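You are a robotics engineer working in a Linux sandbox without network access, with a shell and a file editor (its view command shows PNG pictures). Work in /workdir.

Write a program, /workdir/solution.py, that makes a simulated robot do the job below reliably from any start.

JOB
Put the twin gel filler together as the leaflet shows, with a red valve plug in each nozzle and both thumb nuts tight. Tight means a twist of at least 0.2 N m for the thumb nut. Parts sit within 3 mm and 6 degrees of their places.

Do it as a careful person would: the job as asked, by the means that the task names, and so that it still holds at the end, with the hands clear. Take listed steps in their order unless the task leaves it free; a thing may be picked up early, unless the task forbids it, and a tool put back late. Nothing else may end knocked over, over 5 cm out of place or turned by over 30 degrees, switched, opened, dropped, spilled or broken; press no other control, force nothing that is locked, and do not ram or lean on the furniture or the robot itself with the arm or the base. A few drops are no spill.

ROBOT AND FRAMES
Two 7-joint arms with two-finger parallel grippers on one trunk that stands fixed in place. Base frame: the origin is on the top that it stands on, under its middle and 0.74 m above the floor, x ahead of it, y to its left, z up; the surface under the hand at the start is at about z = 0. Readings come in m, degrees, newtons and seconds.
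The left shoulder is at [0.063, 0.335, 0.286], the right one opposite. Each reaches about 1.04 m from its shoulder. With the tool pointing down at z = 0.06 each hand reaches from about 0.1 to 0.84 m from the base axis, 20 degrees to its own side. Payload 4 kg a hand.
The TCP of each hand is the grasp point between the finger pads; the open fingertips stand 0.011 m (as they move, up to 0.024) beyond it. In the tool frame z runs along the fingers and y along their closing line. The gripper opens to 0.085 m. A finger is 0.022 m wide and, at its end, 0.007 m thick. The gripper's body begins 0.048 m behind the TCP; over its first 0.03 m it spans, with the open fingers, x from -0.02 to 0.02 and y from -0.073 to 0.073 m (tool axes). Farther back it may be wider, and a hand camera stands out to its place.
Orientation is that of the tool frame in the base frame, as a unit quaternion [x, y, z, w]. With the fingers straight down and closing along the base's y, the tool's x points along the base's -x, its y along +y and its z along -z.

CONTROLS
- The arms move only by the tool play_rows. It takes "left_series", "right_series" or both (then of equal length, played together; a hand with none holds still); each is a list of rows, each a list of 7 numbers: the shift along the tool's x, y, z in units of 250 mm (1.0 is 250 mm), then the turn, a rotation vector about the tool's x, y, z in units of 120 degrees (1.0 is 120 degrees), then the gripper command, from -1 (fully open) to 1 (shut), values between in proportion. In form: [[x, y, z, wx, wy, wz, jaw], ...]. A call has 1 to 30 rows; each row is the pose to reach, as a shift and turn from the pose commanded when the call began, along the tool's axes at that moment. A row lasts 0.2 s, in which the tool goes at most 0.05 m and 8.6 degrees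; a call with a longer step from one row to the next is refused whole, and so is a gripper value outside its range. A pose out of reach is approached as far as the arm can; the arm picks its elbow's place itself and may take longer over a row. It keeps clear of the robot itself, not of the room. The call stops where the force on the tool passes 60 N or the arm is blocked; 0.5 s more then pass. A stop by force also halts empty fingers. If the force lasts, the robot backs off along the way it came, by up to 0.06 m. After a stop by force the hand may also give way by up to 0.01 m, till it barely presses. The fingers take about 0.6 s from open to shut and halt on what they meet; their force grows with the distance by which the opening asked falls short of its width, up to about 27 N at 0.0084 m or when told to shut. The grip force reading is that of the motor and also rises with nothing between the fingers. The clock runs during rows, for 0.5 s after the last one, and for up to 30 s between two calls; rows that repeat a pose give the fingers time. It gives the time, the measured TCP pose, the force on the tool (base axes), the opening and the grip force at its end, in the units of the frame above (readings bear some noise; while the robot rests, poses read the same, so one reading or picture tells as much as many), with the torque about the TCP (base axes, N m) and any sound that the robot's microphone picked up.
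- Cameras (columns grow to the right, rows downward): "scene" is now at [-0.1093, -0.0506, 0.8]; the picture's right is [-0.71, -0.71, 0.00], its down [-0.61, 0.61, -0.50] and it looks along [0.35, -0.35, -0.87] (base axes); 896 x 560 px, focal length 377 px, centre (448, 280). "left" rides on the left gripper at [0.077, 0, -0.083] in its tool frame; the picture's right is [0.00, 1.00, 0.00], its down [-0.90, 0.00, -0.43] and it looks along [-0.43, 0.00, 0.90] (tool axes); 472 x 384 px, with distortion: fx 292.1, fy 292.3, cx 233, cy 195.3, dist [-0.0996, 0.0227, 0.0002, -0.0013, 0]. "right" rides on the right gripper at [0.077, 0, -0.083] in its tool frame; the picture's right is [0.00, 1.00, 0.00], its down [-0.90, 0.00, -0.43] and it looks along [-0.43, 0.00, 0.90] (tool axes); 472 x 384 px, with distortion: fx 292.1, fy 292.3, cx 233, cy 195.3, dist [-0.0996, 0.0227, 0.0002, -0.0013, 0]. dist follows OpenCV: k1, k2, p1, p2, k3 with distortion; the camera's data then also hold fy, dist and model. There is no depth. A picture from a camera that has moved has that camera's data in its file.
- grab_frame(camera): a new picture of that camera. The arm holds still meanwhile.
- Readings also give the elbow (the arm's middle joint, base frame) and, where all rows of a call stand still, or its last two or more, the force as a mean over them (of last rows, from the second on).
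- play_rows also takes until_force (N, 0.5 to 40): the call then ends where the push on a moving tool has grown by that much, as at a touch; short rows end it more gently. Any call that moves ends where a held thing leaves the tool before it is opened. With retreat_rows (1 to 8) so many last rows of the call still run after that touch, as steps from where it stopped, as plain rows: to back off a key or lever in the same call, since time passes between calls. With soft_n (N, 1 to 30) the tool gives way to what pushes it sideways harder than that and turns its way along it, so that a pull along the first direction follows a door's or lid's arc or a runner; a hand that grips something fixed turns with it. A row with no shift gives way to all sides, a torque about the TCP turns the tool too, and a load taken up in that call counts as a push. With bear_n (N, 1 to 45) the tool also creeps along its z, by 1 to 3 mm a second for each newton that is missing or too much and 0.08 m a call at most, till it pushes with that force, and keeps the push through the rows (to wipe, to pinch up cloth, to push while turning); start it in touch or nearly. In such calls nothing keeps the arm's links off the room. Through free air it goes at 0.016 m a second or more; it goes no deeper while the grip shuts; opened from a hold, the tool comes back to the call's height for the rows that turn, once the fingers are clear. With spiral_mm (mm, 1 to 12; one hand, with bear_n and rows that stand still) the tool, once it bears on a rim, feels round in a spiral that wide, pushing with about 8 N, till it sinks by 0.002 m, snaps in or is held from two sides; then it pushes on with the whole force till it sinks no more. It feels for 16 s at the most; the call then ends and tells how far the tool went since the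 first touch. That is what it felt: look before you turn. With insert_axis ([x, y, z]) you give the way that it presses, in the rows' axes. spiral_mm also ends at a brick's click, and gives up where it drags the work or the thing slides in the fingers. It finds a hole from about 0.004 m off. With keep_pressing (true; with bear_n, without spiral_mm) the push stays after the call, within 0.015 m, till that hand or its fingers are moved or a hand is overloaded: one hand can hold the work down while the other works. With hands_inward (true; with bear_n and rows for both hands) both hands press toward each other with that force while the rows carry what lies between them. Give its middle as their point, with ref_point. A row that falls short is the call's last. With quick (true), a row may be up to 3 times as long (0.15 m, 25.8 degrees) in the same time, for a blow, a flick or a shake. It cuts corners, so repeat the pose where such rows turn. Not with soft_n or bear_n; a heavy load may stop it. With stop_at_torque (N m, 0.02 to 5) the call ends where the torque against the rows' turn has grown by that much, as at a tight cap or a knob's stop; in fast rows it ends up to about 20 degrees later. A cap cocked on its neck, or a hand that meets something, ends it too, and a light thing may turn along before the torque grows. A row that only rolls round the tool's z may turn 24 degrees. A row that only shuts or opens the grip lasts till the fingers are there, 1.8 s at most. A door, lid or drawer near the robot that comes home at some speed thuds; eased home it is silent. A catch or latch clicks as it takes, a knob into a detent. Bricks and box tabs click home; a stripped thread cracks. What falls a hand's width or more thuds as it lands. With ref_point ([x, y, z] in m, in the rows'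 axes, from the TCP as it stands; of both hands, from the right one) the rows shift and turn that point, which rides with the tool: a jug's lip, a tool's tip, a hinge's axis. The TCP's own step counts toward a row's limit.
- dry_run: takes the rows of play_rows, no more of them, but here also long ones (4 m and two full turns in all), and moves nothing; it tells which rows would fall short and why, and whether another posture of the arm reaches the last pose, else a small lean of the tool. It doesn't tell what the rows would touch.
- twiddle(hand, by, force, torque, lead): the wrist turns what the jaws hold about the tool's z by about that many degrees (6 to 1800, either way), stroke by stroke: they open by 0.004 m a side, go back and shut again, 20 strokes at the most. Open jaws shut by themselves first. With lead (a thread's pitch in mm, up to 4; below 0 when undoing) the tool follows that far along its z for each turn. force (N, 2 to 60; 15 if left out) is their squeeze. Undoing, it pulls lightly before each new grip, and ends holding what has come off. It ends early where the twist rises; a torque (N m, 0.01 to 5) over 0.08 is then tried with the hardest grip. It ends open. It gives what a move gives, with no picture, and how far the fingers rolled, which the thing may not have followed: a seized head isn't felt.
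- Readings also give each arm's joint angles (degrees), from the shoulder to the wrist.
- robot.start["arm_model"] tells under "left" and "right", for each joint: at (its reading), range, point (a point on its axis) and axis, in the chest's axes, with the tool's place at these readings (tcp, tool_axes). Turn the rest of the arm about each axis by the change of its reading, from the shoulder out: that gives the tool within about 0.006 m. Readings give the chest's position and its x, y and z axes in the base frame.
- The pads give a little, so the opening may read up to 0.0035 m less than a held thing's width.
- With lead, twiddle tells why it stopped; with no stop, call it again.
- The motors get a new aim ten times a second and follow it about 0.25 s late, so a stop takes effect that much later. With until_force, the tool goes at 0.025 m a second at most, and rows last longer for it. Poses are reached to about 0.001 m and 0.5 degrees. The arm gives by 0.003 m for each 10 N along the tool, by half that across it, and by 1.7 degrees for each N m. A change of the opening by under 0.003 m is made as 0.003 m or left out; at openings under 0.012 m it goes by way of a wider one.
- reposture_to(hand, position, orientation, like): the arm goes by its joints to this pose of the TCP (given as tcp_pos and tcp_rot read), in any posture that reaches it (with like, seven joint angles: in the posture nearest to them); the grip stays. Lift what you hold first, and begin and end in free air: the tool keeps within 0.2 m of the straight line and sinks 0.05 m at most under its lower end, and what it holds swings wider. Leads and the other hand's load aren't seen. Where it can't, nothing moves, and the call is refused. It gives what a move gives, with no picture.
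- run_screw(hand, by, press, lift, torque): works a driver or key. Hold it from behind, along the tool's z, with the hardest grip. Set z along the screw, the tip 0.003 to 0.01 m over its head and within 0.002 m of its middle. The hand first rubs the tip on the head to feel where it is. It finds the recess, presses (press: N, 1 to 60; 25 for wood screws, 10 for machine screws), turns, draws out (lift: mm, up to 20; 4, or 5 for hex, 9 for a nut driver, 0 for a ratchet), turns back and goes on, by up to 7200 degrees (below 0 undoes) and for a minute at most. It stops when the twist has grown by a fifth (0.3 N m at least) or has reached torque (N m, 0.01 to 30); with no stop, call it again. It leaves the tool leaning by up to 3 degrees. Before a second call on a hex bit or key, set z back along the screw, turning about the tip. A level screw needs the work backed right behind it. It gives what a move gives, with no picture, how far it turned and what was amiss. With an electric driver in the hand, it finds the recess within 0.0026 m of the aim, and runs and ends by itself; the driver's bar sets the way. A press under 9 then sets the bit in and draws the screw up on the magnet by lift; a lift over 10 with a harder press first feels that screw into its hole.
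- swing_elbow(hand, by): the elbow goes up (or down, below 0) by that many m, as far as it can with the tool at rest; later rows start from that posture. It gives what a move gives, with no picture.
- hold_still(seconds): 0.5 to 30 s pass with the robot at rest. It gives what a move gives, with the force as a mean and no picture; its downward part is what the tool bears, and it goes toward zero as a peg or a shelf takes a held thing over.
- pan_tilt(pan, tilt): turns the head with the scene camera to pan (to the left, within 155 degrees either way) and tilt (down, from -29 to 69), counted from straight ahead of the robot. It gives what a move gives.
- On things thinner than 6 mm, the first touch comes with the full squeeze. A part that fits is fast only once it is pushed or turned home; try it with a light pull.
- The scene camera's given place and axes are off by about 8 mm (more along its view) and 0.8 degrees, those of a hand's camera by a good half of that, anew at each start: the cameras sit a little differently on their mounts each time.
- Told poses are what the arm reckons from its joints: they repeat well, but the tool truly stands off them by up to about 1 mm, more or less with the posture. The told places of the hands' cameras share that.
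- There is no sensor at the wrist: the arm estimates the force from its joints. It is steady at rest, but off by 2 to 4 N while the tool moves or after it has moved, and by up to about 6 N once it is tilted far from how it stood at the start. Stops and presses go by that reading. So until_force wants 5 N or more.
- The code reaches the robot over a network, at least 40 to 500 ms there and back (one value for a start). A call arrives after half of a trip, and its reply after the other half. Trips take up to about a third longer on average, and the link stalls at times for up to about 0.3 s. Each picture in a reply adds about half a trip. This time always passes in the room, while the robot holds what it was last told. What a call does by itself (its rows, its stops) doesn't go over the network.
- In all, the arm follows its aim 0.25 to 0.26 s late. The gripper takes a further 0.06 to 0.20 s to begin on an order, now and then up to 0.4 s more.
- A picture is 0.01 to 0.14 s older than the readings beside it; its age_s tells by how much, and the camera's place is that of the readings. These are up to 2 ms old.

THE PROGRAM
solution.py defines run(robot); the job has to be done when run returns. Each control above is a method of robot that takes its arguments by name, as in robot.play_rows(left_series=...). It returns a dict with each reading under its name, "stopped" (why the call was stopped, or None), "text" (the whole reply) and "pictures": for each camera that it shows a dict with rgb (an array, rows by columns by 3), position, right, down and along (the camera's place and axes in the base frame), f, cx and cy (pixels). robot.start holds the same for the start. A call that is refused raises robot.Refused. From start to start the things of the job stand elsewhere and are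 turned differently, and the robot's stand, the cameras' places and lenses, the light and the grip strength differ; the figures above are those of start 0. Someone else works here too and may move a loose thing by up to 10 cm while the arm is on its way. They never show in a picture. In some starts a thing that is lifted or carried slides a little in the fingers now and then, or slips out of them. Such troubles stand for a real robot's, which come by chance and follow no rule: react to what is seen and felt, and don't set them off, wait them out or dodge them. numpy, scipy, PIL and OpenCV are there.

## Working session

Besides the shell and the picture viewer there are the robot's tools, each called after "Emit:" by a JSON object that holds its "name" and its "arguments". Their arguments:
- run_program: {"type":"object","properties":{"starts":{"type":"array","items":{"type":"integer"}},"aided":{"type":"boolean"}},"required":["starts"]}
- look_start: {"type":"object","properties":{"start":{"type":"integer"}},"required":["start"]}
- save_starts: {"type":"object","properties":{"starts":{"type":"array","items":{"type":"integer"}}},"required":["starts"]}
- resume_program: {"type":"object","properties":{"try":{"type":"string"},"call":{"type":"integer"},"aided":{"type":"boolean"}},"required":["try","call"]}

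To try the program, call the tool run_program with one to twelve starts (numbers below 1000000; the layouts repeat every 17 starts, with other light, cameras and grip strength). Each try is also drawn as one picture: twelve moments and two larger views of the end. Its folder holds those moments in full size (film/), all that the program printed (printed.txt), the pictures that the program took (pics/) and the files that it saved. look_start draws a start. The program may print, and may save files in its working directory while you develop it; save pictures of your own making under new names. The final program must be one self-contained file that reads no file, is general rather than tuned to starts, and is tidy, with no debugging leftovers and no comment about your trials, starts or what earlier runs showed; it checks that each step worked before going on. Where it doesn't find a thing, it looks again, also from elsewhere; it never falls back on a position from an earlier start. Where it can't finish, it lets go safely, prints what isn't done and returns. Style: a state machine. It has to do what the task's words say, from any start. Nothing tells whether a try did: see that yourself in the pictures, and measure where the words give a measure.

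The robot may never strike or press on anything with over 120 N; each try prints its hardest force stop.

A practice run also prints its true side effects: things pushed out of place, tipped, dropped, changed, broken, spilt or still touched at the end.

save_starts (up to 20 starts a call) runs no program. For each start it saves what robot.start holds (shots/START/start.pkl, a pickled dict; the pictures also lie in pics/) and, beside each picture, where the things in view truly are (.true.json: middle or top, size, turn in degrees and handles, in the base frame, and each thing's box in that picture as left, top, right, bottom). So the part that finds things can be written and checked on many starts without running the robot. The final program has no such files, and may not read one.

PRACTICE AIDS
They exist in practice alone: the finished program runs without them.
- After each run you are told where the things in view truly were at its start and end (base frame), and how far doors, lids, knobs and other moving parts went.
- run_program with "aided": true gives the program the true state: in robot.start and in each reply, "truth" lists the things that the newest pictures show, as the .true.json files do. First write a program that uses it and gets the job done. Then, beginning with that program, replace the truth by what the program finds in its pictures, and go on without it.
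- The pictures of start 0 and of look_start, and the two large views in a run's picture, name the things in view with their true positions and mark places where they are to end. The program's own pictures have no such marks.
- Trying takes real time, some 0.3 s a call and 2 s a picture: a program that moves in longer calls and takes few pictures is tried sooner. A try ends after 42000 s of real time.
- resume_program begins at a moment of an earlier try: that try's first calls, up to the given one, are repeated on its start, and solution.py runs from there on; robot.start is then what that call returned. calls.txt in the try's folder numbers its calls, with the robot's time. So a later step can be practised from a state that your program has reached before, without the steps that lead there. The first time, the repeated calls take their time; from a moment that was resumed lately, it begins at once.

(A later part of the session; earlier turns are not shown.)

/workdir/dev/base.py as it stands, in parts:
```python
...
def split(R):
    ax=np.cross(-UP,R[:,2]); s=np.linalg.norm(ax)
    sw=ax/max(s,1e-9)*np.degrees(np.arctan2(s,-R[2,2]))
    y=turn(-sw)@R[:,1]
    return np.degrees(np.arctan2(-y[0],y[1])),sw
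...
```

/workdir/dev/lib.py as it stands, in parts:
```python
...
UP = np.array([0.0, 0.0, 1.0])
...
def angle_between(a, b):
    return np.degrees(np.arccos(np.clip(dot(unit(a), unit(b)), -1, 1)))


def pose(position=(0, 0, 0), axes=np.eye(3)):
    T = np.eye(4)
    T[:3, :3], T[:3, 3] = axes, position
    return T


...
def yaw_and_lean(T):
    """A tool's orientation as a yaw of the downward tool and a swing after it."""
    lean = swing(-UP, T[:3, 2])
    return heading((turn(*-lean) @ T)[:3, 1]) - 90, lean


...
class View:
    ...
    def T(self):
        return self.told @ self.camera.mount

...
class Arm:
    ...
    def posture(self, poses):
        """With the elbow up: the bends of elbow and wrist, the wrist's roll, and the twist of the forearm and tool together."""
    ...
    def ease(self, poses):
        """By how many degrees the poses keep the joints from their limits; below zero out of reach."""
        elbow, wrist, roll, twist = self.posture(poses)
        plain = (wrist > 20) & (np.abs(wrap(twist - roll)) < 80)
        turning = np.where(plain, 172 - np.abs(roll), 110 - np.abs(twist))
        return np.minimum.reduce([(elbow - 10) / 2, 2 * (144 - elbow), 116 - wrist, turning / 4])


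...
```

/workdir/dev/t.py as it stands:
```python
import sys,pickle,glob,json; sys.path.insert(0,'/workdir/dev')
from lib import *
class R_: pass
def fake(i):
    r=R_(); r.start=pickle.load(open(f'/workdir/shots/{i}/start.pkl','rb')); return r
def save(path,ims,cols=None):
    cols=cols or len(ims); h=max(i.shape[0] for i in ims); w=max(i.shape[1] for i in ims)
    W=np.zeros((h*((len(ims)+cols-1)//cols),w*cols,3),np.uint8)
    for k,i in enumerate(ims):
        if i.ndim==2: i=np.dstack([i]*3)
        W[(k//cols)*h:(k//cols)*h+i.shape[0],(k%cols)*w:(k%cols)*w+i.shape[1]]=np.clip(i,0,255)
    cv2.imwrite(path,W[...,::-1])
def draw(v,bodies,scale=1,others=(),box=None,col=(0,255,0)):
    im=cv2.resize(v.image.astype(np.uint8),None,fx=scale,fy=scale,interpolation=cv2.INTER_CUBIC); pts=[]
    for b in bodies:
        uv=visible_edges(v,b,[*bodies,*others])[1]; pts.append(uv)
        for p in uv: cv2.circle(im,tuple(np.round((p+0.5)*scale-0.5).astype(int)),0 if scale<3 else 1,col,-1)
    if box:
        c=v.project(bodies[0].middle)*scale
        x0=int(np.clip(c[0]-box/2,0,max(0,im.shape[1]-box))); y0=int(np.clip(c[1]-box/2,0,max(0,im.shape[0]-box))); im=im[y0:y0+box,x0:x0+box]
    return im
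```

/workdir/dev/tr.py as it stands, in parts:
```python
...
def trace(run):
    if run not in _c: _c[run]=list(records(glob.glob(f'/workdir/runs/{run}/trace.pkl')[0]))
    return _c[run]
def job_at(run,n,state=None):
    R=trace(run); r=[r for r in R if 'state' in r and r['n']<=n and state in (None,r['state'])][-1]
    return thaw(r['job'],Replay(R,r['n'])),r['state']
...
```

Emit:
{"name": "run_program", "arguments": {"starts": [2,5,7,8,9,10,12,13,15], "aided": true}}

```text
start 2: the program ran to its end; ended at 559 s after 428 calls; force stops 0; side effects: none; picture: runs/024_start2/film.png
truly, at the start (base frame, m): drip pan middle [0.667, 0.489, 0.014], turned 32.0 degrees; nozzle plate middle [0.658, 0.679, 0.022], turned -135.0 degrees; nozzle middle [0.363, 0.221, 0.029], turned 95.0 degrees; valve plug middle [0.339, 0.6, 0.018], turned -10.0 degrees; barrel middle [0.401, 0.371, 0.036], turned -173.0 degrees; piston middle [0.597, 0.385, 0.047], turned -123.0 degrees; nozzle middle [0.167, 0.247, 0.021], turned 155.0 degrees; valve plug middle [0.437, 0.264, 0.01], turned 62.0 degrees; barrel middle [0.224, 0.425, 0.036], turned -176.0 degrees; piston middle [0.347, 0.29, 0.055], turned 130.0 degrees; clamp plate middle [0.599, 0.737, 0.022], turned -135.0 degrees; push bar middle [0.263, 0.515, 0.015], turned -17.0 degrees; thumb nut middle [0.294, 0.167, 0.006], turned -55.0 degrees; thumb nut middle [0.307, 0.11, 0.006], turned -158.0 degrees; filler board middle [0.46, 0.53, 0.018], turned -135.0 degrees; filler base middle [0.492, 0.498, 0.092], turned -135.0 degrees
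truly, at the end (base frame, m): drip pan middle [0.492, 0.498, 0.031], turned 44.0 degrees; nozzle plate middle [0.658, 0.679, 0.022], turned -135.0 degrees; nozzle middle [0.363, 0.221, 0.029], turned 95.0 degrees; barrel middle [0.401, 0.371, 0.036], turned -173.0 degrees; nozzle middle [0.167, 0.247, 0.021], turned 155.0 degrees; valve plug middle [0.437, 0.264, 0.01], turned 62.0 degrees; barrel middle [0.224, 0.425, 0.036], turned -176.0 degrees; piston middle [0.347, 0.29, 0.055], turned 130.0 degrees; clamp plate middle [0.599, 0.737, 0.022], turned -135.0 degrees; push bar middle [0.263, 0.515, 0.015], turned -17.0 degrees; thumb nut middle [0.294, 0.167, 0.006], turned -55.0 degrees; thumb nut middle [0.307, 0.11, 0.006], turned -158.0 degrees; filler base middle [0.492, 0.498, 0.092], turned -135.0 degrees
pan: in place
nozzle plate: the hand didn't get to it
nozzle plate: none was found
nozzle plate: none was found
nozzle plate: none was found
Not done: nozzle plate, nozzle, nozzle, plug, plug, barrel, barrel, piston, piston, clamp plate, nut, nut, bar

start 5: the program ran to its end; ended at 1158 s after 674 calls; force stops 0; side effects: none; picture: runs/024_start5/film.png
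truly, at the start (base frame, m): drip pan middle [0.511, -0.537, 0.015], turned 129.0 degrees; nozzle plate middle [0.679, -0.516, 0.022], turned 135.0 degrees; nozzle middle [0.4, -0.012, 0.029], turned -149.0 degrees; valve plug middle [0.648, -0.244, 0.018], turned 28.0 degrees; barrel middle [0.407, -0.452, 0.032], turned -36.0 degrees; piston middle [0.318, -0.415, 0.03], turned -68.0 degrees; nozzle middle [0.268, -0.173, 0.029], turned 116.0 degrees; valve plug middle [0.334, -0.245, 0.018], turned 104.0 degrees; barrel middle [0.254, -0.318, 0.028], turned 43.0 degrees; piston middle [0.321, -0.134, 0.055], turned -35.0 degrees; clamp plate middle [0.738, -0.457, 0.022], turned 135.0 degrees; push bar middle [0.551, -0.161, 0.015], turned 50.0 degrees; thumb nut middle [0.195, -0.228, 0.01], turned -2.0 degrees; thumb nut middle [0.252, -0.075, 0.011], turned 44.0 degrees; leaflet middle [0.266, -0.53, 0.133], turned 137.0 degrees; filler base middle [0.499, -0.35, 0.092], turned 135.0 degrees
truly, at the end (base frame, m): drip pan middle [0.499, -0.349, 0.028], turned 134.0 degrees; nozzle plate middle [0.499, -0.349, 0.084], turned 135.0 degrees; nozzle middle [0.522, -0.372, 0.082], turned -151.0 degrees; valve plug middle [0.522, -0.373, 0.101], turned 70.0 degrees; piston middle [0.477, -0.327, 0.15], turned -128.0 degrees; nozzle middle [0.477, -0.326, 0.082], turned 74.0 degrees; valve plug middle [0.477, -0.326, 0.102], turned 111.0 degrees; piston middle [0.522, -0.372, 0.15], turned -43.0 degrees; clamp plate middle [0.499, -0.35, 0.156], turned 135.0 degrees; push bar middle [0.5, -0.35, 0.193], turned -45.0 degrees; thumb nut middle [0.442, -0.293, 0.166], turned -130.0 degrees; thumb nut middle [0.555, -0.406, 0.166], turned 42.0 degrees; filler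 base middle [0.499, -0.35, 0.092], turned 135.0 degrees; filler board middle [0.53, -0.318, 0.018], turned 135.0 degrees; leaflet middle [0.266, -0.53, 0.133], turned 137.0 degrees
pan: in place
nozzle plate: in place
nozzle: in place
nozzle: in place
plug: in place
plug: in place
barrel: it stopped 10 mm short
barrel: it has swung in the fingers
barrel: it stopped 7 mm short
barrel: it has swung in the fingers
barrel: it has swung in the fingers
barrel: put down to be taken anew
barrel: in place
barrel: in place
piston: in place
piston: set down for a better grasp
piston: in place
clamp plate: it slipped out of the fingers
clamp plate: in place
nut: in place
nut: it slipped out of the fingers
nut: set down for a better grasp
nut: it slipped out of the fingers
nut: in place
bar: in place
The filler is put together.

start 7: the program ran to its end; ended at 968 s after 602 calls; force stops 0; side effects: none; picture: runs/024_start7/film.png
truly, at the start (base frame, m): drip pan middle [0.618, -0.653, 0.015], turned -100.0 degrees; nozzle plate middle [0.679, -0.516, 0.022], turned 135.0 degrees; nozzle middle [0.197, -0.128, 0.021], turned -50.0 degrees; valve plug middle [0.677, -0.293, 0.018], turned -118.0 degrees; barrel middle [0.39, -0.399, 0.036], turned 101.0 degrees; piston middle [0.281, -0.411, 0.011], turned 153.0 degrees; nozzle middle [0.144, -0.197, 0.021], turned -29.0 degrees; valve plug middle [0.257, -0.226, 0.018], turned 168.0 degrees; barrel middle [0.363, 0.002, 0.036], turned 90.0 degrees; piston middle [0.443, -0.117, 0.055], turned 167.0 degrees; clamp plate middle [0.738, -0.457, 0.022], turned 135.0 degrees; push bar middle [0.501, -0.536, 0.013], turned 41.0 degrees; thumb nut middle [0.302, -0.165, 0.014], turned -167.0 degrees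; thumb nut middle [0.24, -0.031, 0.006], turned -61.0 degrees; filler base middle [0.499, -0.35, 0.092], turned 135.0 degrees; leaflet middle [0.244, -0.586, 0.133], turned 132.0 degrees
truly, at the end (base frame, m): drip pan middle [0.499, -0.349, 0.028], turned -45.0 degrees; nozzle plate middle [0.499, -0.35, 0.084], turned 135.0 degrees; nozzle middle [0.522, -0.373, 0.082], turned -17.0 degrees; valve plug middle [0.522, -0.374, 0.101], turned -125.0 degrees; barrel middle [0.476, -0.328, 0.124], turned 98.0 degrees; piston middle [0.476, -0.328, 0.15], turned -138.0 degrees; nozzle middle [0.476, -0.328, 0.082], turned -50.0 degrees; barrel middle [0.521, -0.373, 0.124], turned 52.0 degrees; piston middle [0.522, -0.373, 0.15], turned 162.0 degrees; clamp plate middle [0.498, -0.35, 0.156], turned 135.0 degrees; push bar middle [0.499, -0.351, 0.193], turned -44.0 degrees; thumb nut middle [0.442, -0.293, 0.166], turned 83.0 degrees; thumb nut middle [0.555, -0.406, 0.166], turned -52.0 degrees; filler base middle [0.498, -0.35, 0.092], turned 135.0 degrees; filler board middle [0.53, -0.318, 0.018], turned 135.0 degrees; leaflet middle [0.244, -0.586, 0.133], turned 132.0 degrees
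pan: it stopped 5 mm short
pan: in place
nozzle plate: in place
nozzle: in place
nozzle: in place
plug: in place
plug: in place
barrel: in place
barrel: in place
piston: in place
piston: none was found
piston: set down for a better grasp
piston: it has swung in the fingers
piston: it can't be put in place as it is held
piston: put down to be taken anew
piston: in place
clamp plate: in place
nut: the grasp missed
nut: in place
nut: in place
bar: in place
The filler is put together.

start 8: the program ran to its end; ended at 1143 s after 627 calls; force stops 0; side effects: none; picture: runs/024_start8/film.png
truly, at the start (base frame, m): drip pan middle [0.561, -0.59, 0.014], turned -34.0 degrees; nozzle plate middle [0.679, -0.516, 0.022], turned 135.0 degrees; nozzle middle [0.219, -0.069, 0.021], turned -62.0 degrees; valve plug middle [0.599, -0.237, 0.018], turned -17.0 degrees; barrel middle [0.389, -0.233, 0.036], turned 135.0 degrees; piston middle [0.356, -0.417, 0.047], turned 44.0 degrees; nozzle middle [0.326, 0.018, 0.021], turned 85.0 degrees; valve plug middle [0.233, -0.291, 0.01], turned 171.0 degrees; barrel middle [0.166, -0.139, 0.028], turned 169.0 degrees; piston middle [0.231, 0.011, 0.011], turned -133.0 degrees; clamp plate middle [0.738, -0.457, 0.022], turned 135.0 degrees; push bar middle [0.52, -0.1, 0.015], turned 108.0 degrees; thumb nut middle [0.444, -0.047, 0.014], turned 9.0 degrees; thumb nut middle [0.354, -0.157, 0.014], turned 125.0 degrees; leaflet middle [0.307, -0.586, 0.133], turned 131.0 degrees; filler base middle [0.499, -0.35, 0.092], turned 135.0 degrees
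truly, at the end (base frame, m): drip pan middle [0.499, -0.35, 0.028], turned -46.0 degrees; nozzle plate middle [0.499, -0.351, 0.084], turned 134.0 degrees; nozzle middle [0.521, -0.374, 0.082], turned -91.0 degrees; valve plug middle [0.522, -0.374, 0.101], turned -11.0 degrees; barrel middle [0.521, -0.373, 0.124], turned 160.0 degrees; piston middle [0.521, -0.373, 0.15], turned 44.0 degrees; nozzle middle [0.477, -0.328, 0.082], turned 29.0 degrees; piston middle [0.478, -0.328, 0.15], turned 59.0 degrees; clamp plate middle [0.499, -0.351, 0.156], turned 134.0 degrees; push bar middle [0.5, -0.351, 0.193], turned -46.0 degrees; thumb nut middle [0.554, -0.409, 0.166], turned -14.0 degrees; thumb nut middle [0.443, -0.293, 0.166], turned 102.0 degrees; filler base middle [0.498, -0.351, 0.092], turned 134.0 degrees; filler board middle [0.53, -0.318, 0.018], turned 135.0 degrees; leaflet middle [0.297, -0.59, 0.133], turned 135.0 degrees
pan: in place
nozzle plate: in place
nozzle: in place
nozzle: in place
plug: in place
plug: set down for a better grasp
plug: the hand didn't get to it
plug: the grasp missed
plug: set down for a better grasp
plug: in place
barrel: in place
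barrel: in place
piston: in place
piston: set down for a better grasp
piston: in place
clamp plate: in place
nut: in place
nut: it stopped 14 mm short
nut: in place
bar: in place
The filler is put together.

start 9: the program ran to its end; ended at 995 s after 539 calls; force stops 0; side effects: none; picture: runs/024_start9/film.png
truly, at the start (base frame, m): drip pan middle [0.649, -0.643, 0.016], turned -32.0 degrees; nozzle plate middle [0.679, -0.516, 0.022], turned 135.0 degrees; nozzle middle [0.156, -0.158, 0.021], turned -107.0 degrees; valve plug middle [0.554, -0.221, 0.018], turned 163.0 degrees; barrel middle [0.408, -0.397, 0.036], turned 168.0 degrees; piston middle [0.426, -0.516, 0.034], turned -71.0 degrees; nozzle middle [0.272, -0.236, 0.029], turned -9.0 degrees; valve plug middle [0.339, -0.272, 0.018], turned 56.0 degrees; barrel middle [0.464, -0.117, 0.036], turned 20.0 degrees; piston middle [0.425, -0.059, 0.055], turned 18.0 degrees; clamp plate middle [0.738, -0.457, 0.022], turned 135.0 degrees; push bar middle [0.624, -0.285, 0.015], turned 179.0 degrees; thumb nut middle [0.355, -0.133, 0.014], turned -97.0 degrees; thumb nut middle [0.203, -0.063, 0.006], turned 29.0 degrees; leaflet middle [0.327, -0.581, 0.133], turned 140.0 degrees; filler base middle [0.499, -0.35, 0.092], turned 135.0 degrees
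truly, at the end (base frame, m): drip pan middle [0.499, -0.351, 0.028], turned -45.0 degrees; nozzle plate middle [0.499, -0.35, 0.084], turned 135.0 degrees; nozzle middle [0.477, -0.328, 0.082], turned -48.0 degrees; valve plug middle [0.523, -0.372, 0.101], turned 178.0 degrees; barrel middle [0.477, -0.328, 0.124], turned -161.0 degrees; piston middle [0.477, -0.328, 0.15], turned -42.0 degrees; nozzle middle [0.523, -0.373, 0.082], turned -17.0 degrees; barrel middle [0.522, -0.373, 0.124], turned 25.0 degrees; piston middle [0.522, -0.373, 0.15], turned 13.0 degrees; clamp plate middle [0.499, -0.35, 0.156], turned 135.0 degrees; push bar middle [0.5, -0.351, 0.193], turned 136.0 degrees; thumb nut middle [0.555, -0.406, 0.166], turned -116.0 degrees; thumb nut middle [0.442, -0.293, 0.166], turned -10.0 degrees; filler base middle [0.499, -0.35, 0.092], turned 135.0 degrees; filler board middle [0.531, -0.318, 0.018], turned 135.0 degrees; leaflet middle [0.327, -0.581, 0.133], turned 140.0 degrees
pan: it stopped 5 mm short
pan: in place
nozzle plate: in place
nozzle: in place
nozzle: in place
plug: in place
plug: in place
barrel: in place
barrel: in place
piston: in place
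piston: set down for a better grasp
piston: in place
clamp plate: in place
nut: in place
nut: in place
bar: in place
The filler is put together.

start 10: the program ran to its end; ended at 986 s after 605 calls; force stops 0; side effects: none; picture: runs/024_start10/film.png
truly, at the start (base frame, m): drip pan middle [0.692, 0.525, 0.015], turned -49.0 degrees; nozzle plate middle [0.658, 0.679, 0.022], turned -135.0 degrees; nozzle middle [0.242, 0.361, 0.029], turned 122.0 degrees; valve plug middle [0.468, 0.709, 0.018], turned 142.0 degrees; barrel middle [0.375, 0.389, 0.036], turned -135.0 degrees; piston middle [0.549, 0.344, 0.047], turned -164.0 degrees; nozzle middle [0.342, 0.192, 0.029], turned 133.0 degrees; valve plug middle [0.224, 0.469, 0.018], turned 110.0 degrees; barrel middle [0.195, 0.228, 0.028], turned 80.0 degrees; clamp plate middle [0.599, 0.737, 0.022], turned -135.0 degrees; push bar middle [0.365, 0.546, 0.015], turned -152.0 degrees; thumb nut middle [0.163, 0.301, 0.01], turned 61.0 degrees; thumb nut middle [0.261, 0.448, 0.014], turned 161.0 degrees; filler base middle [0.492, 0.498, 0.092], turned -135.0 degrees; filler board middle [0.46, 0.53, 0.018], turned -135.0 degrees; leaflet middle [0.699, 0.22, 0.133], turned -122.0 degrees
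truly, at the end (base frame, m): drip pan middle [0.492, 0.499, 0.028], turned -135.0 degrees; nozzle plate middle [0.491, 0.498, 0.084], turned -136.0 degrees; nozzle middle [0.468, 0.476, 0.082], turned 126.0 degrees; piston middle [0.515, 0.521, 0.15], turned -162.0 degrees; clamp plate middle [0.492, 0.499, 0.156], turned -136.0 degrees; push bar middle [0.492, 0.498, 0.193], turned -137.0 degrees; thumb nut middle [0.548, 0.555, 0.166], turned -42.0 degrees; thumb nut middle [0.435, 0.442, 0.166], turned 112.0 degrees; filler base middle [0.492, 0.499, 0.092], turned -135.0 degrees; filler board middle [0.46, 0.53, 0.018], turned -135.0 degrees; leaflet middle [0.699, 0.22, 0.133], turned -122.0 degrees
pan: in place
nozzle plate: it can't be put in place as it is held
nozzle plate: put down to be taken anew
nozzle plate: in place
nozzle: in place
nozzle: in place
plug: in place
plug: set down for a better grasp
plug: in place
barrel: in place
barrel: in place
piston: in place
piston: in place
clamp plate: in place
nut: it has swung in the fingers
nut: it has swung in the fingers
nut: set down for a better grasp
nut: in place
nut: set down for a better grasp
nut: in place
bar: in place
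The filler is put together.

start 12: the program ran to its end; ended at 911 s after 434 calls; force stops 0; side effects: none; picture: runs/024_start12/film.png
truly, at the start (base frame, m): drip pan middle [0.673, -0.655, 0.016], turned -17.0 degrees; nozzle plate middle [0.679, -0.516, 0.022], turned 135.0 degrees; nozzle middle [0.381, -0.202, 0.029], turned 133.0 degrees; valve plug middle [0.496, -0.073, 0.018], turned 46.0 degrees; barrel middle [0.337, -0.385, 0.028], turned -170.0 degrees; piston middle [0.405, -0.46, 0.047], turned -30.0 degrees; nozzle middle [0.233, -0.061, 0.021], turned 118.0 degrees; valve plug middle [0.184, -0.158, 0.018], turned 31.0 degrees; barrel middle [0.467, -0.129, 0.036], turned -80.0 degrees; piston middle [0.255, 0.042, 0.011], turned 76.0 degrees; clamp plate middle [0.738, -0.457, 0.022], turned 135.0 degrees; push bar middle [0.68, -0.29, 0.015], turned -48.0 degrees; thumb nut middle [0.239, -0.298, 0.006], turned 40.0 degrees; thumb nut middle [0.354, -0.056, 0.014], turned -142.0 degrees; leaflet middle [0.292, -0.605, 0.133], turned 126.0 degrees; filler base middle [0.499, -0.35, 0.092], turned 135.0 degrees
truly, at the end (base frame, m): drip pan middle [0.5, -0.349, 0.028], turned -45.0 degrees; nozzle plate middle [0.499, -0.351, 0.084], turned 135.0 degrees; nozzle middle [0.522, -0.373, 0.083], turned 143.0 degrees; valve plug middle [0.523, -0.373, 0.101], turned 39.0 degrees; barrel middle [0.476, -0.329, 0.124], turned -164.0 degrees; piston middle [0.523, -0.373, 0.15], turned -23.0 degrees; nozzle middle [0.476, -0.329, 0.083], turned 133.0 degrees; barrel middle [0.522, -0.373, 0.124], turned -65.0 degrees; piston middle [0.255, 0.042, 0.011], turned 76.0 degrees; clamp plate middle [0.738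, -0.457, 0.022], turned 135.0 degrees; push bar middle [0.68, -0.29, 0.015], turned -48.0 degrees; thumb nut middle [0.239, -0.298, 0.006], turned 40.0 degrees; thumb nut middle [0.354, -0.057, 0.014], turned -142.0 degrees
pan: in place
nozzle plate: in place
nozzle: in place
nozzle: it slipped out of the fingers
nozzle: in place
plug: in place
plug: set down for a better grasp
plug: in place
barrel: in place
barrel: in place
piston: in place
piston: the hand didn't get to it
piston: the hand didn't get to it
piston: the hand didn't get to it
piston: the hand didn't get to it
piston: the hand didn't get to it
piston: the hand didn't get to it
piston: the hand didn't get to it
piston: the hand didn't get to it
piston: the hand didn't get to it
piston: the hand didn't get to it
piston: the hand didn't get to it
piston: the hand didn't get to it
piston: the hand didn't get to it
piston: the hand didn't get to it
Not done: piston, clamp plate, nut, nut, bar

start 13: the program ran to its end; ended at 1050 s after 640 calls; force stops 0; side effects: none; picture: runs/024_start13/film.png
truly, at the start (base frame, m): drip pan middle [0.651, -0.65, 0.016], turned 110.0 degrees; nozzle plate middle [0.679, -0.516, 0.022], turned 135.0 degrees; nozzle middle [0.18, -0.091, 0.021], turned -114.0 degrees; valve plug middle [0.495, -0.481, 0.018], turned 18.0 degrees; barrel middle [0.325, -0.303, 0.036], turned 95.0 degrees; piston middle [0.332, -0.457, 0.011], turned 171.0 degrees; nozzle middle [0.442, -0.059, 0.029], turned -80.0 degrees; valve plug middle [0.211, -0.238, 0.01], turned 36.0 degrees; barrel middle [0.182, -0.19, 0.036], turned -160.0 degrees; piston middle [0.342, 0.054, 0.047], turned 33.0 degrees; clamp plate middle [0.738, -0.457, 0.022],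 turned 135.0 degrees; push bar middle [0.629, -0.282, 0.015], turned -48.0 degrees; thumb nut middle [0.274, -0.003, 0.006], turned 56.0 degrees; thumb nut middle [0.223, -0.142, 0.014], turned -81.0 degrees; leaflet middle [0.284, -0.622, 0.133], turned 131.0 degrees; filler base middle [0.499, -0.35, 0.092], turned 135.0 degrees
truly, at the end (base frame, m): drip pan middle [0.499, -0.349, 0.028], turned 135.0 degrees; nozzle plate middle [0.499, -0.349, 0.084], turned 135.0 degrees; nozzle middle [0.476, -0.326, 0.082], turned -105.0 degrees; barrel middle [0.522, -0.372, 0.124], turned 86.0 degrees; piston middle [0.477, -0.326, 0.15], turned 149.0 degrees; nozzle middle [0.522, -0.372, 0.082], turned -87.0 degrees; piston middle [0.522, -0.372, 0.15], turned 29.0 degrees; clamp plate middle [0.499, -0.35, 0.156], turned 135.0 degrees; push bar middle [0.561, -0.314, 0.015], turned -42.0 degrees; thumb nut middle [0.555, -0.406, 0.166], turned 65.0 degrees; thumb nut middle [0.442, -0.293, 0.166], turned -132.0 degrees; filler base middle [0.499, -0.349, 0.092], turned 135.0 degrees; filler board middle [0.53, -0.318, 0.018], turned 135.0 degrees
pan: in place
nozzle plate: it stopped 5 mm short
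nozzle plate: in place
nozzle: in place
nozzle: in place
plug: in place
plug: it stopped 8 mm short
plug: set down for a better grasp
plug: in place
barrel: in place
barrel: in place
piston: in place
piston: set down for a better grasp
piston: it has swung in the fingers
piston: it didn't stay as it was put
piston: in place
clamp plate: in place
nut: in place
nut: in place
bar: it slipped out of the fingers
bar: no grasp reaches it
bar: no grasp reaches it
bar: no grasp reaches it
Not done: bar

start 15: the program ran to its end; ended at 713 s after 430 calls; force stops 0; side effects: none; picture: runs/024_start15/film.png
truly, at the start (base frame, m): drip pan middle [0.606, -0.587, 0.016], turned 135.0 degrees; nozzle plate middle [0.679, -0.516, 0.022], turned 135.0 degrees; nozzle middle [0.332, -0.167, 0.029], turned -170.0 degrees; valve plug middle [0.552, -0.144, 0.018], turned 164.0 degrees; barrel middle [0.288, -0.346, 0.028], turned 58.0 degrees; piston middle [0.358, -0.284, 0.055], turned -133.0 degrees; nozzle middle [0.393, -0.22, 0.029], turned -142.0 degrees; valve plug middle [0.255, -0.225, 0.018], turned 174.0 degrees; barrel middle [0.307, 0.033, 0.02], turned 45.0 degrees; piston middle [0.187, -0.166, 0.055], turned -112.0 degrees; clamp plate middle [0.738, -0.457, 0.022], turned 135.0 degrees; push bar middle [0.607, -0.25, 0.015], turned 14.0 degrees; thumb nut middle [0.443, -0.071, 0.014], turned -78.0 degrees; thumb nut middle [0.388, -0.032, 0.014], turned -158.0 degrees; leaflet middle [0.267, -0.535, 0.133], turned 135.0 degrees; filler base middle [0.499, -0.35, 0.092], turned 135.0 degrees
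truly, at the end (base frame, m): drip pan middle [0.5, -0.35, 0.028], turned 135.0 degrees; nozzle plate middle [0.498, -0.349, 0.084], turned 135.0 degrees; nozzle middle [0.521, -0.372, 0.083], turned -145.0 degrees; valve plug middle [0.521, -0.372, 0.101], turned 167.0 degrees; barrel middle [0.521, -0.372, 0.124], turned 38.0 degrees; piston middle [0.358, -0.284, 0.055], turned -133.0 degrees; nozzle middle [0.475, -0.327, 0.083], turned 107.0 degrees; valve plug middle [0.476, -0.327, 0.101], turned 156.0 degrees; barrel middle [0.307, 0.033, 0.02], turned 45.0 degrees; piston middle [0.187, -0.166, 0.055], turned -112.0 degrees; clamp plate middle [0.738, -0.457, 0.022], turned 135.0 degrees; push bar middle [0.607, -0.25, 0.015], turned 14.0 degrees; thumb nut middle [0.443, -0.071, 0.014], turned -78.0 degrees; thumb nut middle [0.388, -0.032, 0.014], turned -158.0 degrees
pan: in place
nozzle plate: in place
nozzle: in place
nozzle: the grasp missed
nozzle: set down for a better grasp
nozzle: the grasp missed
nozzle: set down for a better grasp
nozzle: in place
plug: in place
plug: in place
barrel: in place
barrel: the hand didn't get to it
barrel: the hand didn't get to it
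barrel: the hand didn't get to it
barrel: the hand didn't get to it
barrel: the hand didn't get to it
barrel: the hand didn't get to it
barrel: the hand didn't get to it
barrel: the hand didn't get to it
barrel: the hand didn't get to it
barrel: the hand didn't get to it
barrel: the hand didn't get to it
barrel: the hand didn't get to it
barrel: the hand didn't get to it
barrel: the hand didn't get to it
Not done: barrel, piston, piston, clamp plate, nut, nut, bar
```

```bash
cd /workdir/dev; cat > p5.py <<'E'
from tr import *
def calls(run,a,b):
    R=trace(run); j,_=job_at(run,max(a,3)); s=j.arm.side
    for r in R:
        if a<=r['n']<=b and 'state' in r: print('==',r['n'],r['state'])
        if 'reply' in r and a<=r['n']<=b and r['call']!='grab_frame':
            o=r['reply']; T=pose(1000*np.array(o[s+'_tcp_pos']),Rotation.from_quat(o[s+'_tcp_rot']).as_matrix())
            print(r['n'],o['time'],len(r['args'].get(s+'_series',[])),T[:3,3],round(yaw_and_lean(T)[0]),round(angle_between(T[:3,2],-UP)),o[s+'_joint angles'],np.array(j.arm.posture(T)).ravel(),j.arm.ease(T),o['stopped'] or '', *[l[60:230] for l in o['text'].split('\n') if 'short' in l])
if __name__=='__main__': calls(sys.argv[1],int(sys.argv[2]),int(sys.argv[3]))
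E
for k in 2 12 15; do python3 tr.py 024_start$k | tail -1 | cut -c1-300; done; python3 tr.py 024_start2 | grep pan
```

```text
 nozzle plate: 64 choose, 64 pick, 68 search, 179 choose, 179 search, 193 choose, 193 search, 303 choose, 303 search, 317 choose, 317 search, 427 choose, 427 give_up, 428 end, 
 piston: 273 choose, 273 pick, 278 search, 285 choose, 285 pick, 289 search, 297 choose, 297 pick, 301 search, 309 choose, 309 pick, 313 search, 321 choose, 321 pick, 325 search, 333 choose, 333 pick, 337 search, 345 choose, 345 pick, 349 search, 357 choose, 357 pick, 361 search, 369 choose, 369 pic
 barrel: 264 choose, 264 pick, 268 search, 276 choose, 276 pick, 281 search, 289 choose, 289 pick, 293 search, 301 choose, 301 pick, 305 search, 313 choose, 313 pick, 318 search, 326 choose, 326 pick, 330 search, 338 choose, 338 pick, 342 search, 350 choose, 350 pick, 355 search, 363 choose, 363 pic
 pan: 0 find_bench, 2 survey, 24 choose, 24 search, 41 choose, 41 pick, 49 carry, 55 line_up, 58 insert, 60 release, 63 advance, 
```

```bash
cd /workdir/dev && python3 p5.py 024_start2 40 74 | cut -c1-260; python3 p5.py 024_start12 273 290 | cut -c1-260;  python3 p5.py 024_start15 264 270 | cut -c1-260
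```

```text
40 96.6 16 [704.9 455.1 201.5] -221 0 [-175.2, -67.2, -97.1, 37.7, -70.3, 103.5, 74.9] [ 38.4  86.6 -51.4 -51.6] [14.2] 
== 41 choose
== 41 pick
42 98.5 1 [704.8 455.2 201.2] -221 0 [-175.2, -67.3, -97.1, 37.8, -70.3, 103.4, 75.0] [ 38.5  86.5 -51.6 -51.7] [14.2] 
43 101.3 11 [661.1 503.5 109.6] -148 8 [-172.0, -76.3, -91.0, 50.7, -70.6, 98.4, 12.2] [51.6 76.2 21.8 15.1] [20.8] 
45 102.7 2 [656.4 508.8  57.6] -148 8 [-171.2, -80.2, -92.7, 54.7, -72.4, 93.7, 14.4] [55.7 69.3 21.9 14.9] [22.9] 
46 104.1 1 [654.6 510.5  40.2] -148 8 [-171.1, -81.5, -93.3, 55.8, -73.1, 92.2, 15.0] [56.8 67.2 22.  14.9] [23.4] 
47 105.3 1 [654.7 510.5  40.1] -148 8 [-171.0, -81.5, -93.3, 55.9, -73.1, 92.1, 15.0] [56.8 67.2 22.  14.9] [23.4] 
49 107.3 2 [654.8 510.7  80.1] -148 8 [-171.5, -78.3, -92.2, 54.2, -71.2, 95.2, 14.5] [55.  71.7 21.4 14.5] [22.5] 
== 49 carry
50 108.9 15 [653.9 509.5 209.6] -148 8 [-175.2, -68.7, -88.4, 42.7, -68.1, 107.2, 10.8] [43.4 89.  19.1 12.5] [16.7]  w 4 (row 4: joint 1 at its end (1 is at the shoulder); short by 0.021 m and 0.0 degrees)
51 109.8 12 [655.  508.6 214.6] -148 8 [-175.5, -68.4, -88.4, 41.8, -68.0, 107.7, 10.3] [42.6 89.8 19.1 12.4] [16.3]  w 1 (row 1: joint 1 at its end (1 is at the shoulder); short by 0.016 m and 0.0 degrees)
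52 110.9 12 [654.8 506.8 220.4] -149 8 [-175.5, -67.2, -90.6, 41.2, -65.8, 107.3, 10.2] [42.  90.6 18.6 11.9] [16.]  w 1 (row 1: joint 1 at its end (1 is at the shoulder); short by 0.01 m and 0.0 degrees)
53 111.8 12 [655.4 506.4 226.3] -149 8 [-175.3, -66.7, -90.3, 41.2, -65.7, 107.3, 10.0] [41.9 90.8 18.8 11.9] [15.9]  w 1 (row 1: joint 1 at its end (1 is at the shoulder); short by 0.005 m and 0.0 degrees)
54 115.2 12 [471.1 517.6  80.4] -135 0 [-163.8, -71.7, -89.4, 101.3, -71.5, 87.3, 40.2] [102.7  41.8  20.5  20.6] [37.9] 
== 55 line_up
56 116.9 1 [472.2 518.4  62.9] -135 0 [-163.8, -73.2, -90.7, 102.2, -73.5, 85.8, 40.2] [103.5  38.7  21.6  21.2] [37.6] 
58 118.6 1 [472.7 517.8  60. ] -135 1 [-164.4, -73.2, -91.3, 101.9, -73.7, 85.9, 40.9] [103.3  38.7  19.9  20.6] [38.] 
== 58 insert
59 120.2 1 [473.2 518.1  51.3] -136 1 [-164.7, -73.7, -92.3, 102.5, -74.9, 85.1, 41.7] [103.9  37.   19.   20.3] [38.3] stopped in row 1 (left hand): the force on the tool changed by as much as was asked; the commanded pose now lies on the row's line, as far a
60 121.0 1 [472.9 518.1  50.6] -135 1 [-164.6, -73.8, -92.4, 102.6, -75.0, 85.0, 41.7] [103.9  36.9  19.1  20.5] [38.2] 
== 60 release
61 123.4 1 [473.  518.1  51.2] -135 1 [-164.9, -73.5, -92.4, 102.7, -75.1, 85.1, 42.0] [104.   36.8  18.2  20.3] [38.5] 
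62 124.5 2 [473.  518.   93.5] -135 0 [-163.8, -69.9, -89.1, 100.7, -70.1, 87.5, 39.6] [102.   43.4  20.3  20.7] [37.9] 
== 63 advance
64 126.4 4 [473.1 517.9 245.2] -135 0 [-163.4, -57.4, -79.9, 87.9, -57.3, 99.9, 32.5] [89.2 68.  20.5 20.7] [37.9] 
== 64 choose
== 64 pick
65 127.7 1 [473.2 517.8 244.9] -135 0 [-163.4, -57.4, -80.0, 87.8, -57.3, 100.0, 32.5] [89.1 68.1 20.5 20.7] [37.9] 
66 129.1 10 [540.9 577.  216.5] -135 0 [-175.3, -62.7, -87.1, 72.0, -64.5, 101.0, 25.6] [73.5 71.1 18.1 18.2] [31.7]  w 3 (row 3: joint 1 at its end (1 is at the shoulder); short by 0.015 m and 0.0 degrees)
67 130.0 8 [542.2 577.5 216.6] -135 0 [-175.4, -61.0, -90.1, 71.7, -62.2, 98.9, 24.4] [73.1 71.3 18.1 18.2] [31.6]  w 1 (row 1: joint 1 at its end (1 is at the shoulder); short by 0.031 m and 0.0 degrees)
68 130.9 7 [543.5 577.2 215.5] -135 0 [-175.4, -61.1, -90.2, 71.5, -62.4, 98.9, 24.2] [73.  71.2 18.2 18.3] [31.5]  w 1 (row 1: joint 1 at its end (1 is at the shoulder); short by 0.033 m and 0.0 degrees)
== 68 search
69 131.9 1 [543.5 577.2 215.6] -136 0 [-175.4, -61.1, -90.2, 71.5, -62.3, 98.8, 24.7] [73.  71.3 17.6 17.8] [31.5] 
70 133.4 22 [475.  598.2 229.1] -133 0 [-175.4, -59.3, -84.3, 82.0, -60.4, 98.7, 34.9] [83.6 67.6 14.2 14.3] [36.8]  w 3 (row 3: joint 1 at its end (1 is at the shoulder); short by 0.037 m and 1.0 degrees)
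71 134.3 11 [479.6 598.3 227.7] -135 0 [-175.3, -59.7, -84.6, 81.1, -60.3, 98.6, 35.3] [82.6 68.1 13.5 13. ] [36.3]  w 1 (row 1: joint 1 at its end (1 is at the shoulder); short by 0.016 m and 6.0 degrees)
72 135.2 11 [488.2 599.1 224.5] -139 1 [-175.4, -58.9, -86.9, 80.2, -59.7, 96.9, 37.8] [81.7 67.7  9.9  9.3] [35.8]  w 1 (row 1: joint 1 at its end (1 is at the shoulder); short by 0.011 m and 4.0 degrees)
73 136.0 13 [492.3 599.2 225. ] -141 1 [-175.2, -59.4, -86.2, 80.0, -60.6, 97.1, 39.1] [81.4 67.4  8.6  7.9] [35.7]  w 1 (row 1: joint 1 at its end (1 is at the shoulder); short by 0.012 m and 6.0 degrees)
74 136.9 12 [494.5 599.3 223.9] -142 1 [-175.3, -60.0, -85.7, 79.7, -61.3, 97.6, 40.3] [81.1 67.4  7.5  6.8] [35.6]  w 1 (row 1: joint 1 at its end (1 is at the shoulder); short by 0.014 m and 7.0 degrees)
273 538.7 1 [ 522.3 -373.1  245.1] 75 0 [10.8, 24.7, 24.5, 88.3, -11.0, 69.1, -89.7] [  87.8   68.1 -100.4 -100.6] [17.9] 
== 273 choose
== 273 pick
274 541.2 1 [ 522.3 -373.   245.1] 75 0 [10.8, 24.7, 24.5, 88.3, -11.0, 69.1, -89.7] [  87.8   68.1 -100.4 -100.6] [17.9] 
275 547.0 24 [320.8 -66.5 211. ] -131 33 [59.2, 26.9, -12.6, 101.7, 33.4, 76.2, -37.4] [101.1  73.9 -32.8  -3.9] [34.8] 
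276 550.6 17 [220.3  87.1 184.3] -54 50 [77.8, 55.2, -22.1, 66.2, 40.7, 108.2, 23.9] [ 65.4 102.4  33.7  62.6] [13.6]  ow 14 (row 14: the arm would meet the other arm; short by 0.02 m and 0.0 degrees)
277 551.8 3 [220.5  86.9 184.5] -54 50 [77.7, 55.1, -22.1, 66.3, 40.7, 108.1, 23.8] [ 65.3 102.5  33.8  62.7] [13.5]  ow 1 (row 1: the arm would meet the other arm; short by 0.036 m and 0.0 degrees)
278 552.9 3 [220.5  86.9 184.4] -54 50 [77.7, 55.1, -22.1, 66.3, 40.7, 108.1, 23.8] [ 65.3 102.5  33.8  62.7] [13.5]  ow 1 (row 1: the arm would meet the other arm; short by 0.037 m and 0.0 degrees)
== 278 search
279 554.2 1 [220.5  86.9 184.4] -54 50 [77.7, 55.1, -22.1, 66.3, 40.7, 108.1, 23.8] [ 65.3 102.5  33.8  62.7] [13.5] 
280 557.8 13 [227.6  42.9 158.4] -2 0 [29.6, 34.7, -54.1, 105.4, 33.3, 57.2, 80.3] [105.9  49.9 111.8 111.9] [15.] 
282 561.5 11 [253.8  68.7 157.4] -88 0 [43.9, 30.9, -29.7, 99.5, 18.4, 54.2, 11.6] [99.4 52.5 27.8 28. ] [36.1] 
284 565.2 11 [280.5  46.3 158.5] -172 0 [54.0, 27.1, -7.5, 101.0, 4.0, 52.3, -55.4] [100.4  52.6 -51.8 -52.2] [30.] 
== 285 choose
== 285 pick
286 572.7 1 [280.5  46.2 158.4] -172 0 [54.0, 27.2, -7.6, 101.0, 4.1, 52.3, -55.3] [100.4  52.6 -51.6 -51.9] [30.1] 
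287 577.4 22 [232.5  80.   90.8] -77 41 [75.5, 55.5, -17.3, 77.1, 36.7, 87.4, -1.2] [76.2 83.   7.7 33.4] [33.]  ow 19 (row 19: the arm would meet the other arm; short by 0.006 m and 7.0 degrees)
288 578.6 5 [232.5  80.   90.8] -77 41 [75.5, 55.5, -17.3, 77.1, 36.7, 87.3, -1.2] [76.2 83.   7.7 33.4] [33.]  ow 1 (row 1: the arm would meet the other arm; short by 0.004 m and 5.0 degrees)
289 579.7 5 [232.5  80.   90.8] -77 41 [75.5, 55.5, -17.3, 77.1, 36.7, 87.3, -1.2] [76.2 83.   7.7 33.4] [33.]  ow 1 (row 1: the arm would meet the other arm; short by 0.004 m and 5.0 degrees)
== 289 search
290 581.1 1 [232.5  80.   90.7] -77 41 [75.5, 55.5, -17.3, 77.1, 36.7, 87.3, -1.2] [76.2 83.   7.7 33.4] [33.] 
264 429.1 2 [ 528.8 -373.8  245.4] -195 10 [-5.2, 32.1, 2.0, 75.0, -2.2, 83.0, -7.7] [ 75.   82.8  -9.1 -10.6] [32.5] 
== 264 choose
== 264 pick
265 430.3 1 [ 528.8 -373.9  245.1] -195 10 [-5.6, 32.0, 1.8, 75.1, -2.6, 82.8, -7.3] [ 75.2  82.6  -8.7 -10.5] [32.6] 
266 433.9 18 [284.2  54.3 137.2] -215 54 [96.7, 58.5, 28.3, 74.2, 17.0, 87.5, -113.8] [  71.9   95.3 -128.1  -94. ] [11.]  ow 14 (row 14: the arm would meet the other arm; short by 0.019 m and 2.0 degrees)
267 434.7 3 [284.4  54.1 137.4] -215 54 [96.6, 58.4, 28.3, 74.2, 16.9, 87.4, -113.7] [  72.    95.3 -128.1  -94. ] [11.]  ow 1 (row 1: the arm would meet the other arm; short by 0.029 m and 2.0 degrees)
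268 435.4 3 [284.3  54.1 136.4] -215 54 [96.6, 58.5, 28.2, 74.2, 16.9, 87.4, -113.7] [  72.    95.2 -128.2  -94.1] [11.]  ow 1 (row 1: the arm would meet the other arm; short by 0.03 m and 2.0 degrees)
== 268 search
269 436.6 1 [284.4  54.1 136.4] -215 54 [96.6, 58.5, 28.2, 74.2, 16.9, 87.3, -113.7] [  72.    95.2 -128.2  -94.1] [11.] 
270 437.4 1 [284.6  55.  160.3] -214 54 [96.8, 56.4, 28.7, 73.7, 17.6, 89.4, -112.4] [  71.4   97.2 -126.5  -92.3] [11.4] 
```

```bash
cd /workdir/dev && python3 p5.py 024_start2 1 24 | cut -c1-130; ls ../runs/024_start12/film; python3 - <<'E'
from t import *
for i in range(17):
    s=fake(i).start
    print(i,s['left_tcp_pos'],s['left_joint angles'],s['right_tcp_pos'],s['right_joint angles'])
E
```

```text
1 4.7 0 [410.9 630.3 287.4] 0 0 [-32.0, 22.0, 12.9, 83.0, -4.9, 75.6, -134.7] [ 82.7  75.4 140.1 140.1] [8.] 
2 5.5 1 [410.9 630.5 320.7] 0 0 [-31.8, 21.0, 13.4, 78.2, -4.8, 81.2, -134.9] [ 78.  81. 140. 140.] [8.] 
== 2 survey
3 10.2 20 [543.8 618.  275.7] -157 0 [-40.7, 38.6, -21.2, 59.5, 13.2, 84.3, -0.7] [60.1 83.3 -6.9 -7.1] [25.] 
4 14.9 20 [676.  605.2 230.9] 46 0 [-30.0, 63.5, -40.6, 20.0, 36.1, 101.1, 150.9] [  20.6   99.1 -157.6 -157.4] [3.6] 
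6 20.2 22 [608.9 776.5 243.5] -156 13 [-45.7, 51.9, -23.1, 41.3, 21.5, 76.4, 5.8] [ 42.3  74.6 -13.2 -15.1] [16.2] 
7 21.4 3 [599.4 800.2 244.9] -134 15 [-46.8, 50.9, -19.1, 42.7, 18.1, 73.0, -12.6] [43.7 71.7  6.3  4.7] [16.8] 
9 26.8 22 [405.3 572.  233.7] 68 1 [-76.6, 33.3, -65.3, 96.4, 32.5, 70.6, 115.7] [  97.9   62.4 -145.9 -146.1] [6.5] 
10 27.6 1 [397.1 561.3 232.6] 61 0 [-77.9, 33.6, -67.8, 97.8, 32.7, 71.3, 121.4] [  99.3   62.9 -152.7 -152.7] [4.8] 
12 32.7 20 [475.6 547.1 233. ] -140 0 [-43.2, 27.4, -23.5, 87.3, 11.3, 67.6, -22.5] [87.8 66.9 13.2 13.3] [38.9] 
13 35.8 12 [521.9 537.9 232.7] -44 0 [-24.3, 30.1, 0.1, 79.9, 0.0, 69.9, -111.8] [ 79.7  70.1 112.6 112.6] [14.9] 
15 40.8 20 [432.8 384.3 233.3] -203 0 [-41.0, 18.9, -42.5, 103.8, 14.4, 62.8, 16.5] [104.4  61.4 -30.4 -30.6] [35.4] 
16 44.3 14 [370.8 277.4 233.5] 46 0 [-50.5, 21.2, -77.0, 113.3, 23.4, 63.5, 97.8] [ 114.3   59.  -123.8 -123.9] [12.] 
18 49.2 20 [335.9 489.1 233.1] -158 0 [-63.5, 9.6, -38.0, 113.1, 6.8, 59.7, 0.1] [114.   59.4  -6.6  -6.7] [41.3] 
19 50.5 3 [331.  520.6 233.2] -134 0 [-63.0, 10.6, -31.9, 111.2, 6.2, 60.0, -17.4] [112.2  59.7  11.3  11.5] [40.2] 
21 52.4 5 [198.4 384.4 232. ] -134 0 [-65.9, -21.6, -27.7, 134.8, -10.9, 64.6, -1.6] [135.4  62.5  27.1  26.9] [17.2] 
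23 54.6 5 [334.5 251.6 232.2] -134 1 [-95.8, -18.1, -92.0, 117.3, -19.8, 63.8, -32.9] [118.2  59.   62.7  62.4] [27.3] 
== 24 choose
== 24 search
00_0s.png
01_29s.png
02_86s.png
03_114s.png
04_148s.png
05_209s.png
06_262s.png
07_385s.png
08_481s.png
09_599s.png
10_826s.png
11_911s.png
0 [0.543, -0.0143, 0.2957] [32.9, 41.9, -6.5, 47.4, 4.3, 90.9, 142.4] [0.4045, -0.5314, 0.3537] [-9.4, 12.2, 27.0, 85.1, -5.5, 84.1, -143.5]
1 [0.4583, -0.0399, 0.3636] [43.1, 33.3, 0.7, 50.2, -0.3, 96.5, 137.4] [0.3618, -0.5118, 0.3518] [-5.6, 5.5, 28.9, 93.0, -2.7, 82.3, -145.2]
2 [0.4109, 0.6302, 0.2873] [-32.0, 22.0, 12.9, 83.0, -4.9, 75.6, -134.7] [0.3715, 0.0602, 0.3451] [54.2, 26.0, 5.2, 65.8, -2.4, 88.3, 130.5]
3 [0.4595, -0.0194, 0.3626] [41.0, 31.2, 0.0, 54.1, 0.0, 94.8, 138.9] [0.3902, -0.4847, 0.2952] [11.5, 10.1, 44.0, 100.2, -7.3, 72.6, -145.8]
4 [0.4594, -0.0212, 0.3633] [41.2, 31.3, 0.0, 53.7, 0.0, 95.0, 138.8] [0.3954, -0.4678, 0.3511] [15.7, 7.7, 44.7, 92.0, -5.5, 82.5, -150.5]
5 [0.459, -0.0286, 0.3636] [41.1, 32.1, -1.4, 52.3, 0.8, 95.5, 137.7] [0.4892, -0.5444, 0.3098] [-0.9, 26.8, 42.1, 76.8, -17.7, 83.0, -137.9]
6 [0.4594, -0.0228, 0.3634] [41.4, 31.5, 0.1, 53.3, 0.0, 95.2, 138.6] [0.4203, -0.4877, 0.3197] [12.9, 14.0, 47.3, 92.0, -10.5, 78.4, -144.3]
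7 [0.4555, -0.0625, 0.3638] [43.3, 35.9, -3.4, 45.7, 2.0, 98.4, 134.3] [0.506, -0.5385, 0.2853] [-1.3, 29.0, 39.8, 77.6, -18.4, 79.8, -139.2]
8 [0.46, -0.0008, 0.3637] [34.9, 29.6, -8.9, 57.0, 4.3, 93.7, 137.6] [0.485, -0.5491, 0.2931] [-1.6, 26.9, 41.6, 79.7, -17.8, 79.9, -137.0]
9 [0.5435, -0.0016, 0.2957] [29.0, 41.1, -13.1, 49.7, 8.6, 90.0, 141.0] [0.4907, -0.5658, 0.2856] [-5.1, 28.7, 39.3, 77.9, -18.0, 79.6, -136.0]
10 [0.434, 0.523, 0.313] [-1.7, 17.0, 35.1, 87.8, -9.9, 78.3, -142.4] [0.3743, 0.042, 0.3324] [49.8, 24.4, 0.2, 70.6, 0.0, 85.0, 130.2]
11 [0.4591, -0.0255, 0.3635] [40.9, 31.8, -1.5, 52.9, 0.8, 95.4, 138.0] [0.4454, -0.5391, 0.2974] [-2.3, 20.4, 37.8, 86.9, -12.7, 77.0, -138.8]
12 [0.5434, 0.0004, 0.2944] [26.4, 41.5, -19.4, 50.1, 12.7, 90.0, 138.8] [0.4453, -0.5211, 0.3455] [3.2, 18.4, 42.5, 81.3, -12.3, 84.9, -141.1]
13 [0.4573, -0.0389, 0.3638] [42.4, 33.1, -1.0, 50.4, 0.6, 96.4, 137.0] [0.4377, -0.6066, 0.2557] [-24.1, 24.4, 18.4, 85.8, -7.9, 71.1, -136.3]
14 [0.4598, -0.0025, 0.3611] [38.1, 29.5, -2.9, 57.2, 1.5, 93.4, 139.4] [0.4225, -0.623, 0.2964] [-31.6, 22.2, 11.4, 80.8, -4.4, 77.4, -136.8]
15 [0.4525, -0.082, 0.3362] [47.7, 37.3, 3.6, 48.0, -2.2, 94.7, 134.9] [0.3639, -0.5102, 0.3594] [-2.2, 5.5, 32.4, 91.8, -3.0, 83.7, -145.1]
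16 [0.4587, -0.0342, 0.3633] [42.0, 32.7, -0.6, 51.2, 0.3, 96.1, 137.5] [0.3695, -0.5297, 0.3393] [-10.9, 8.0, 26.0, 92.5, -3.5, 80.3, -142.7]
```

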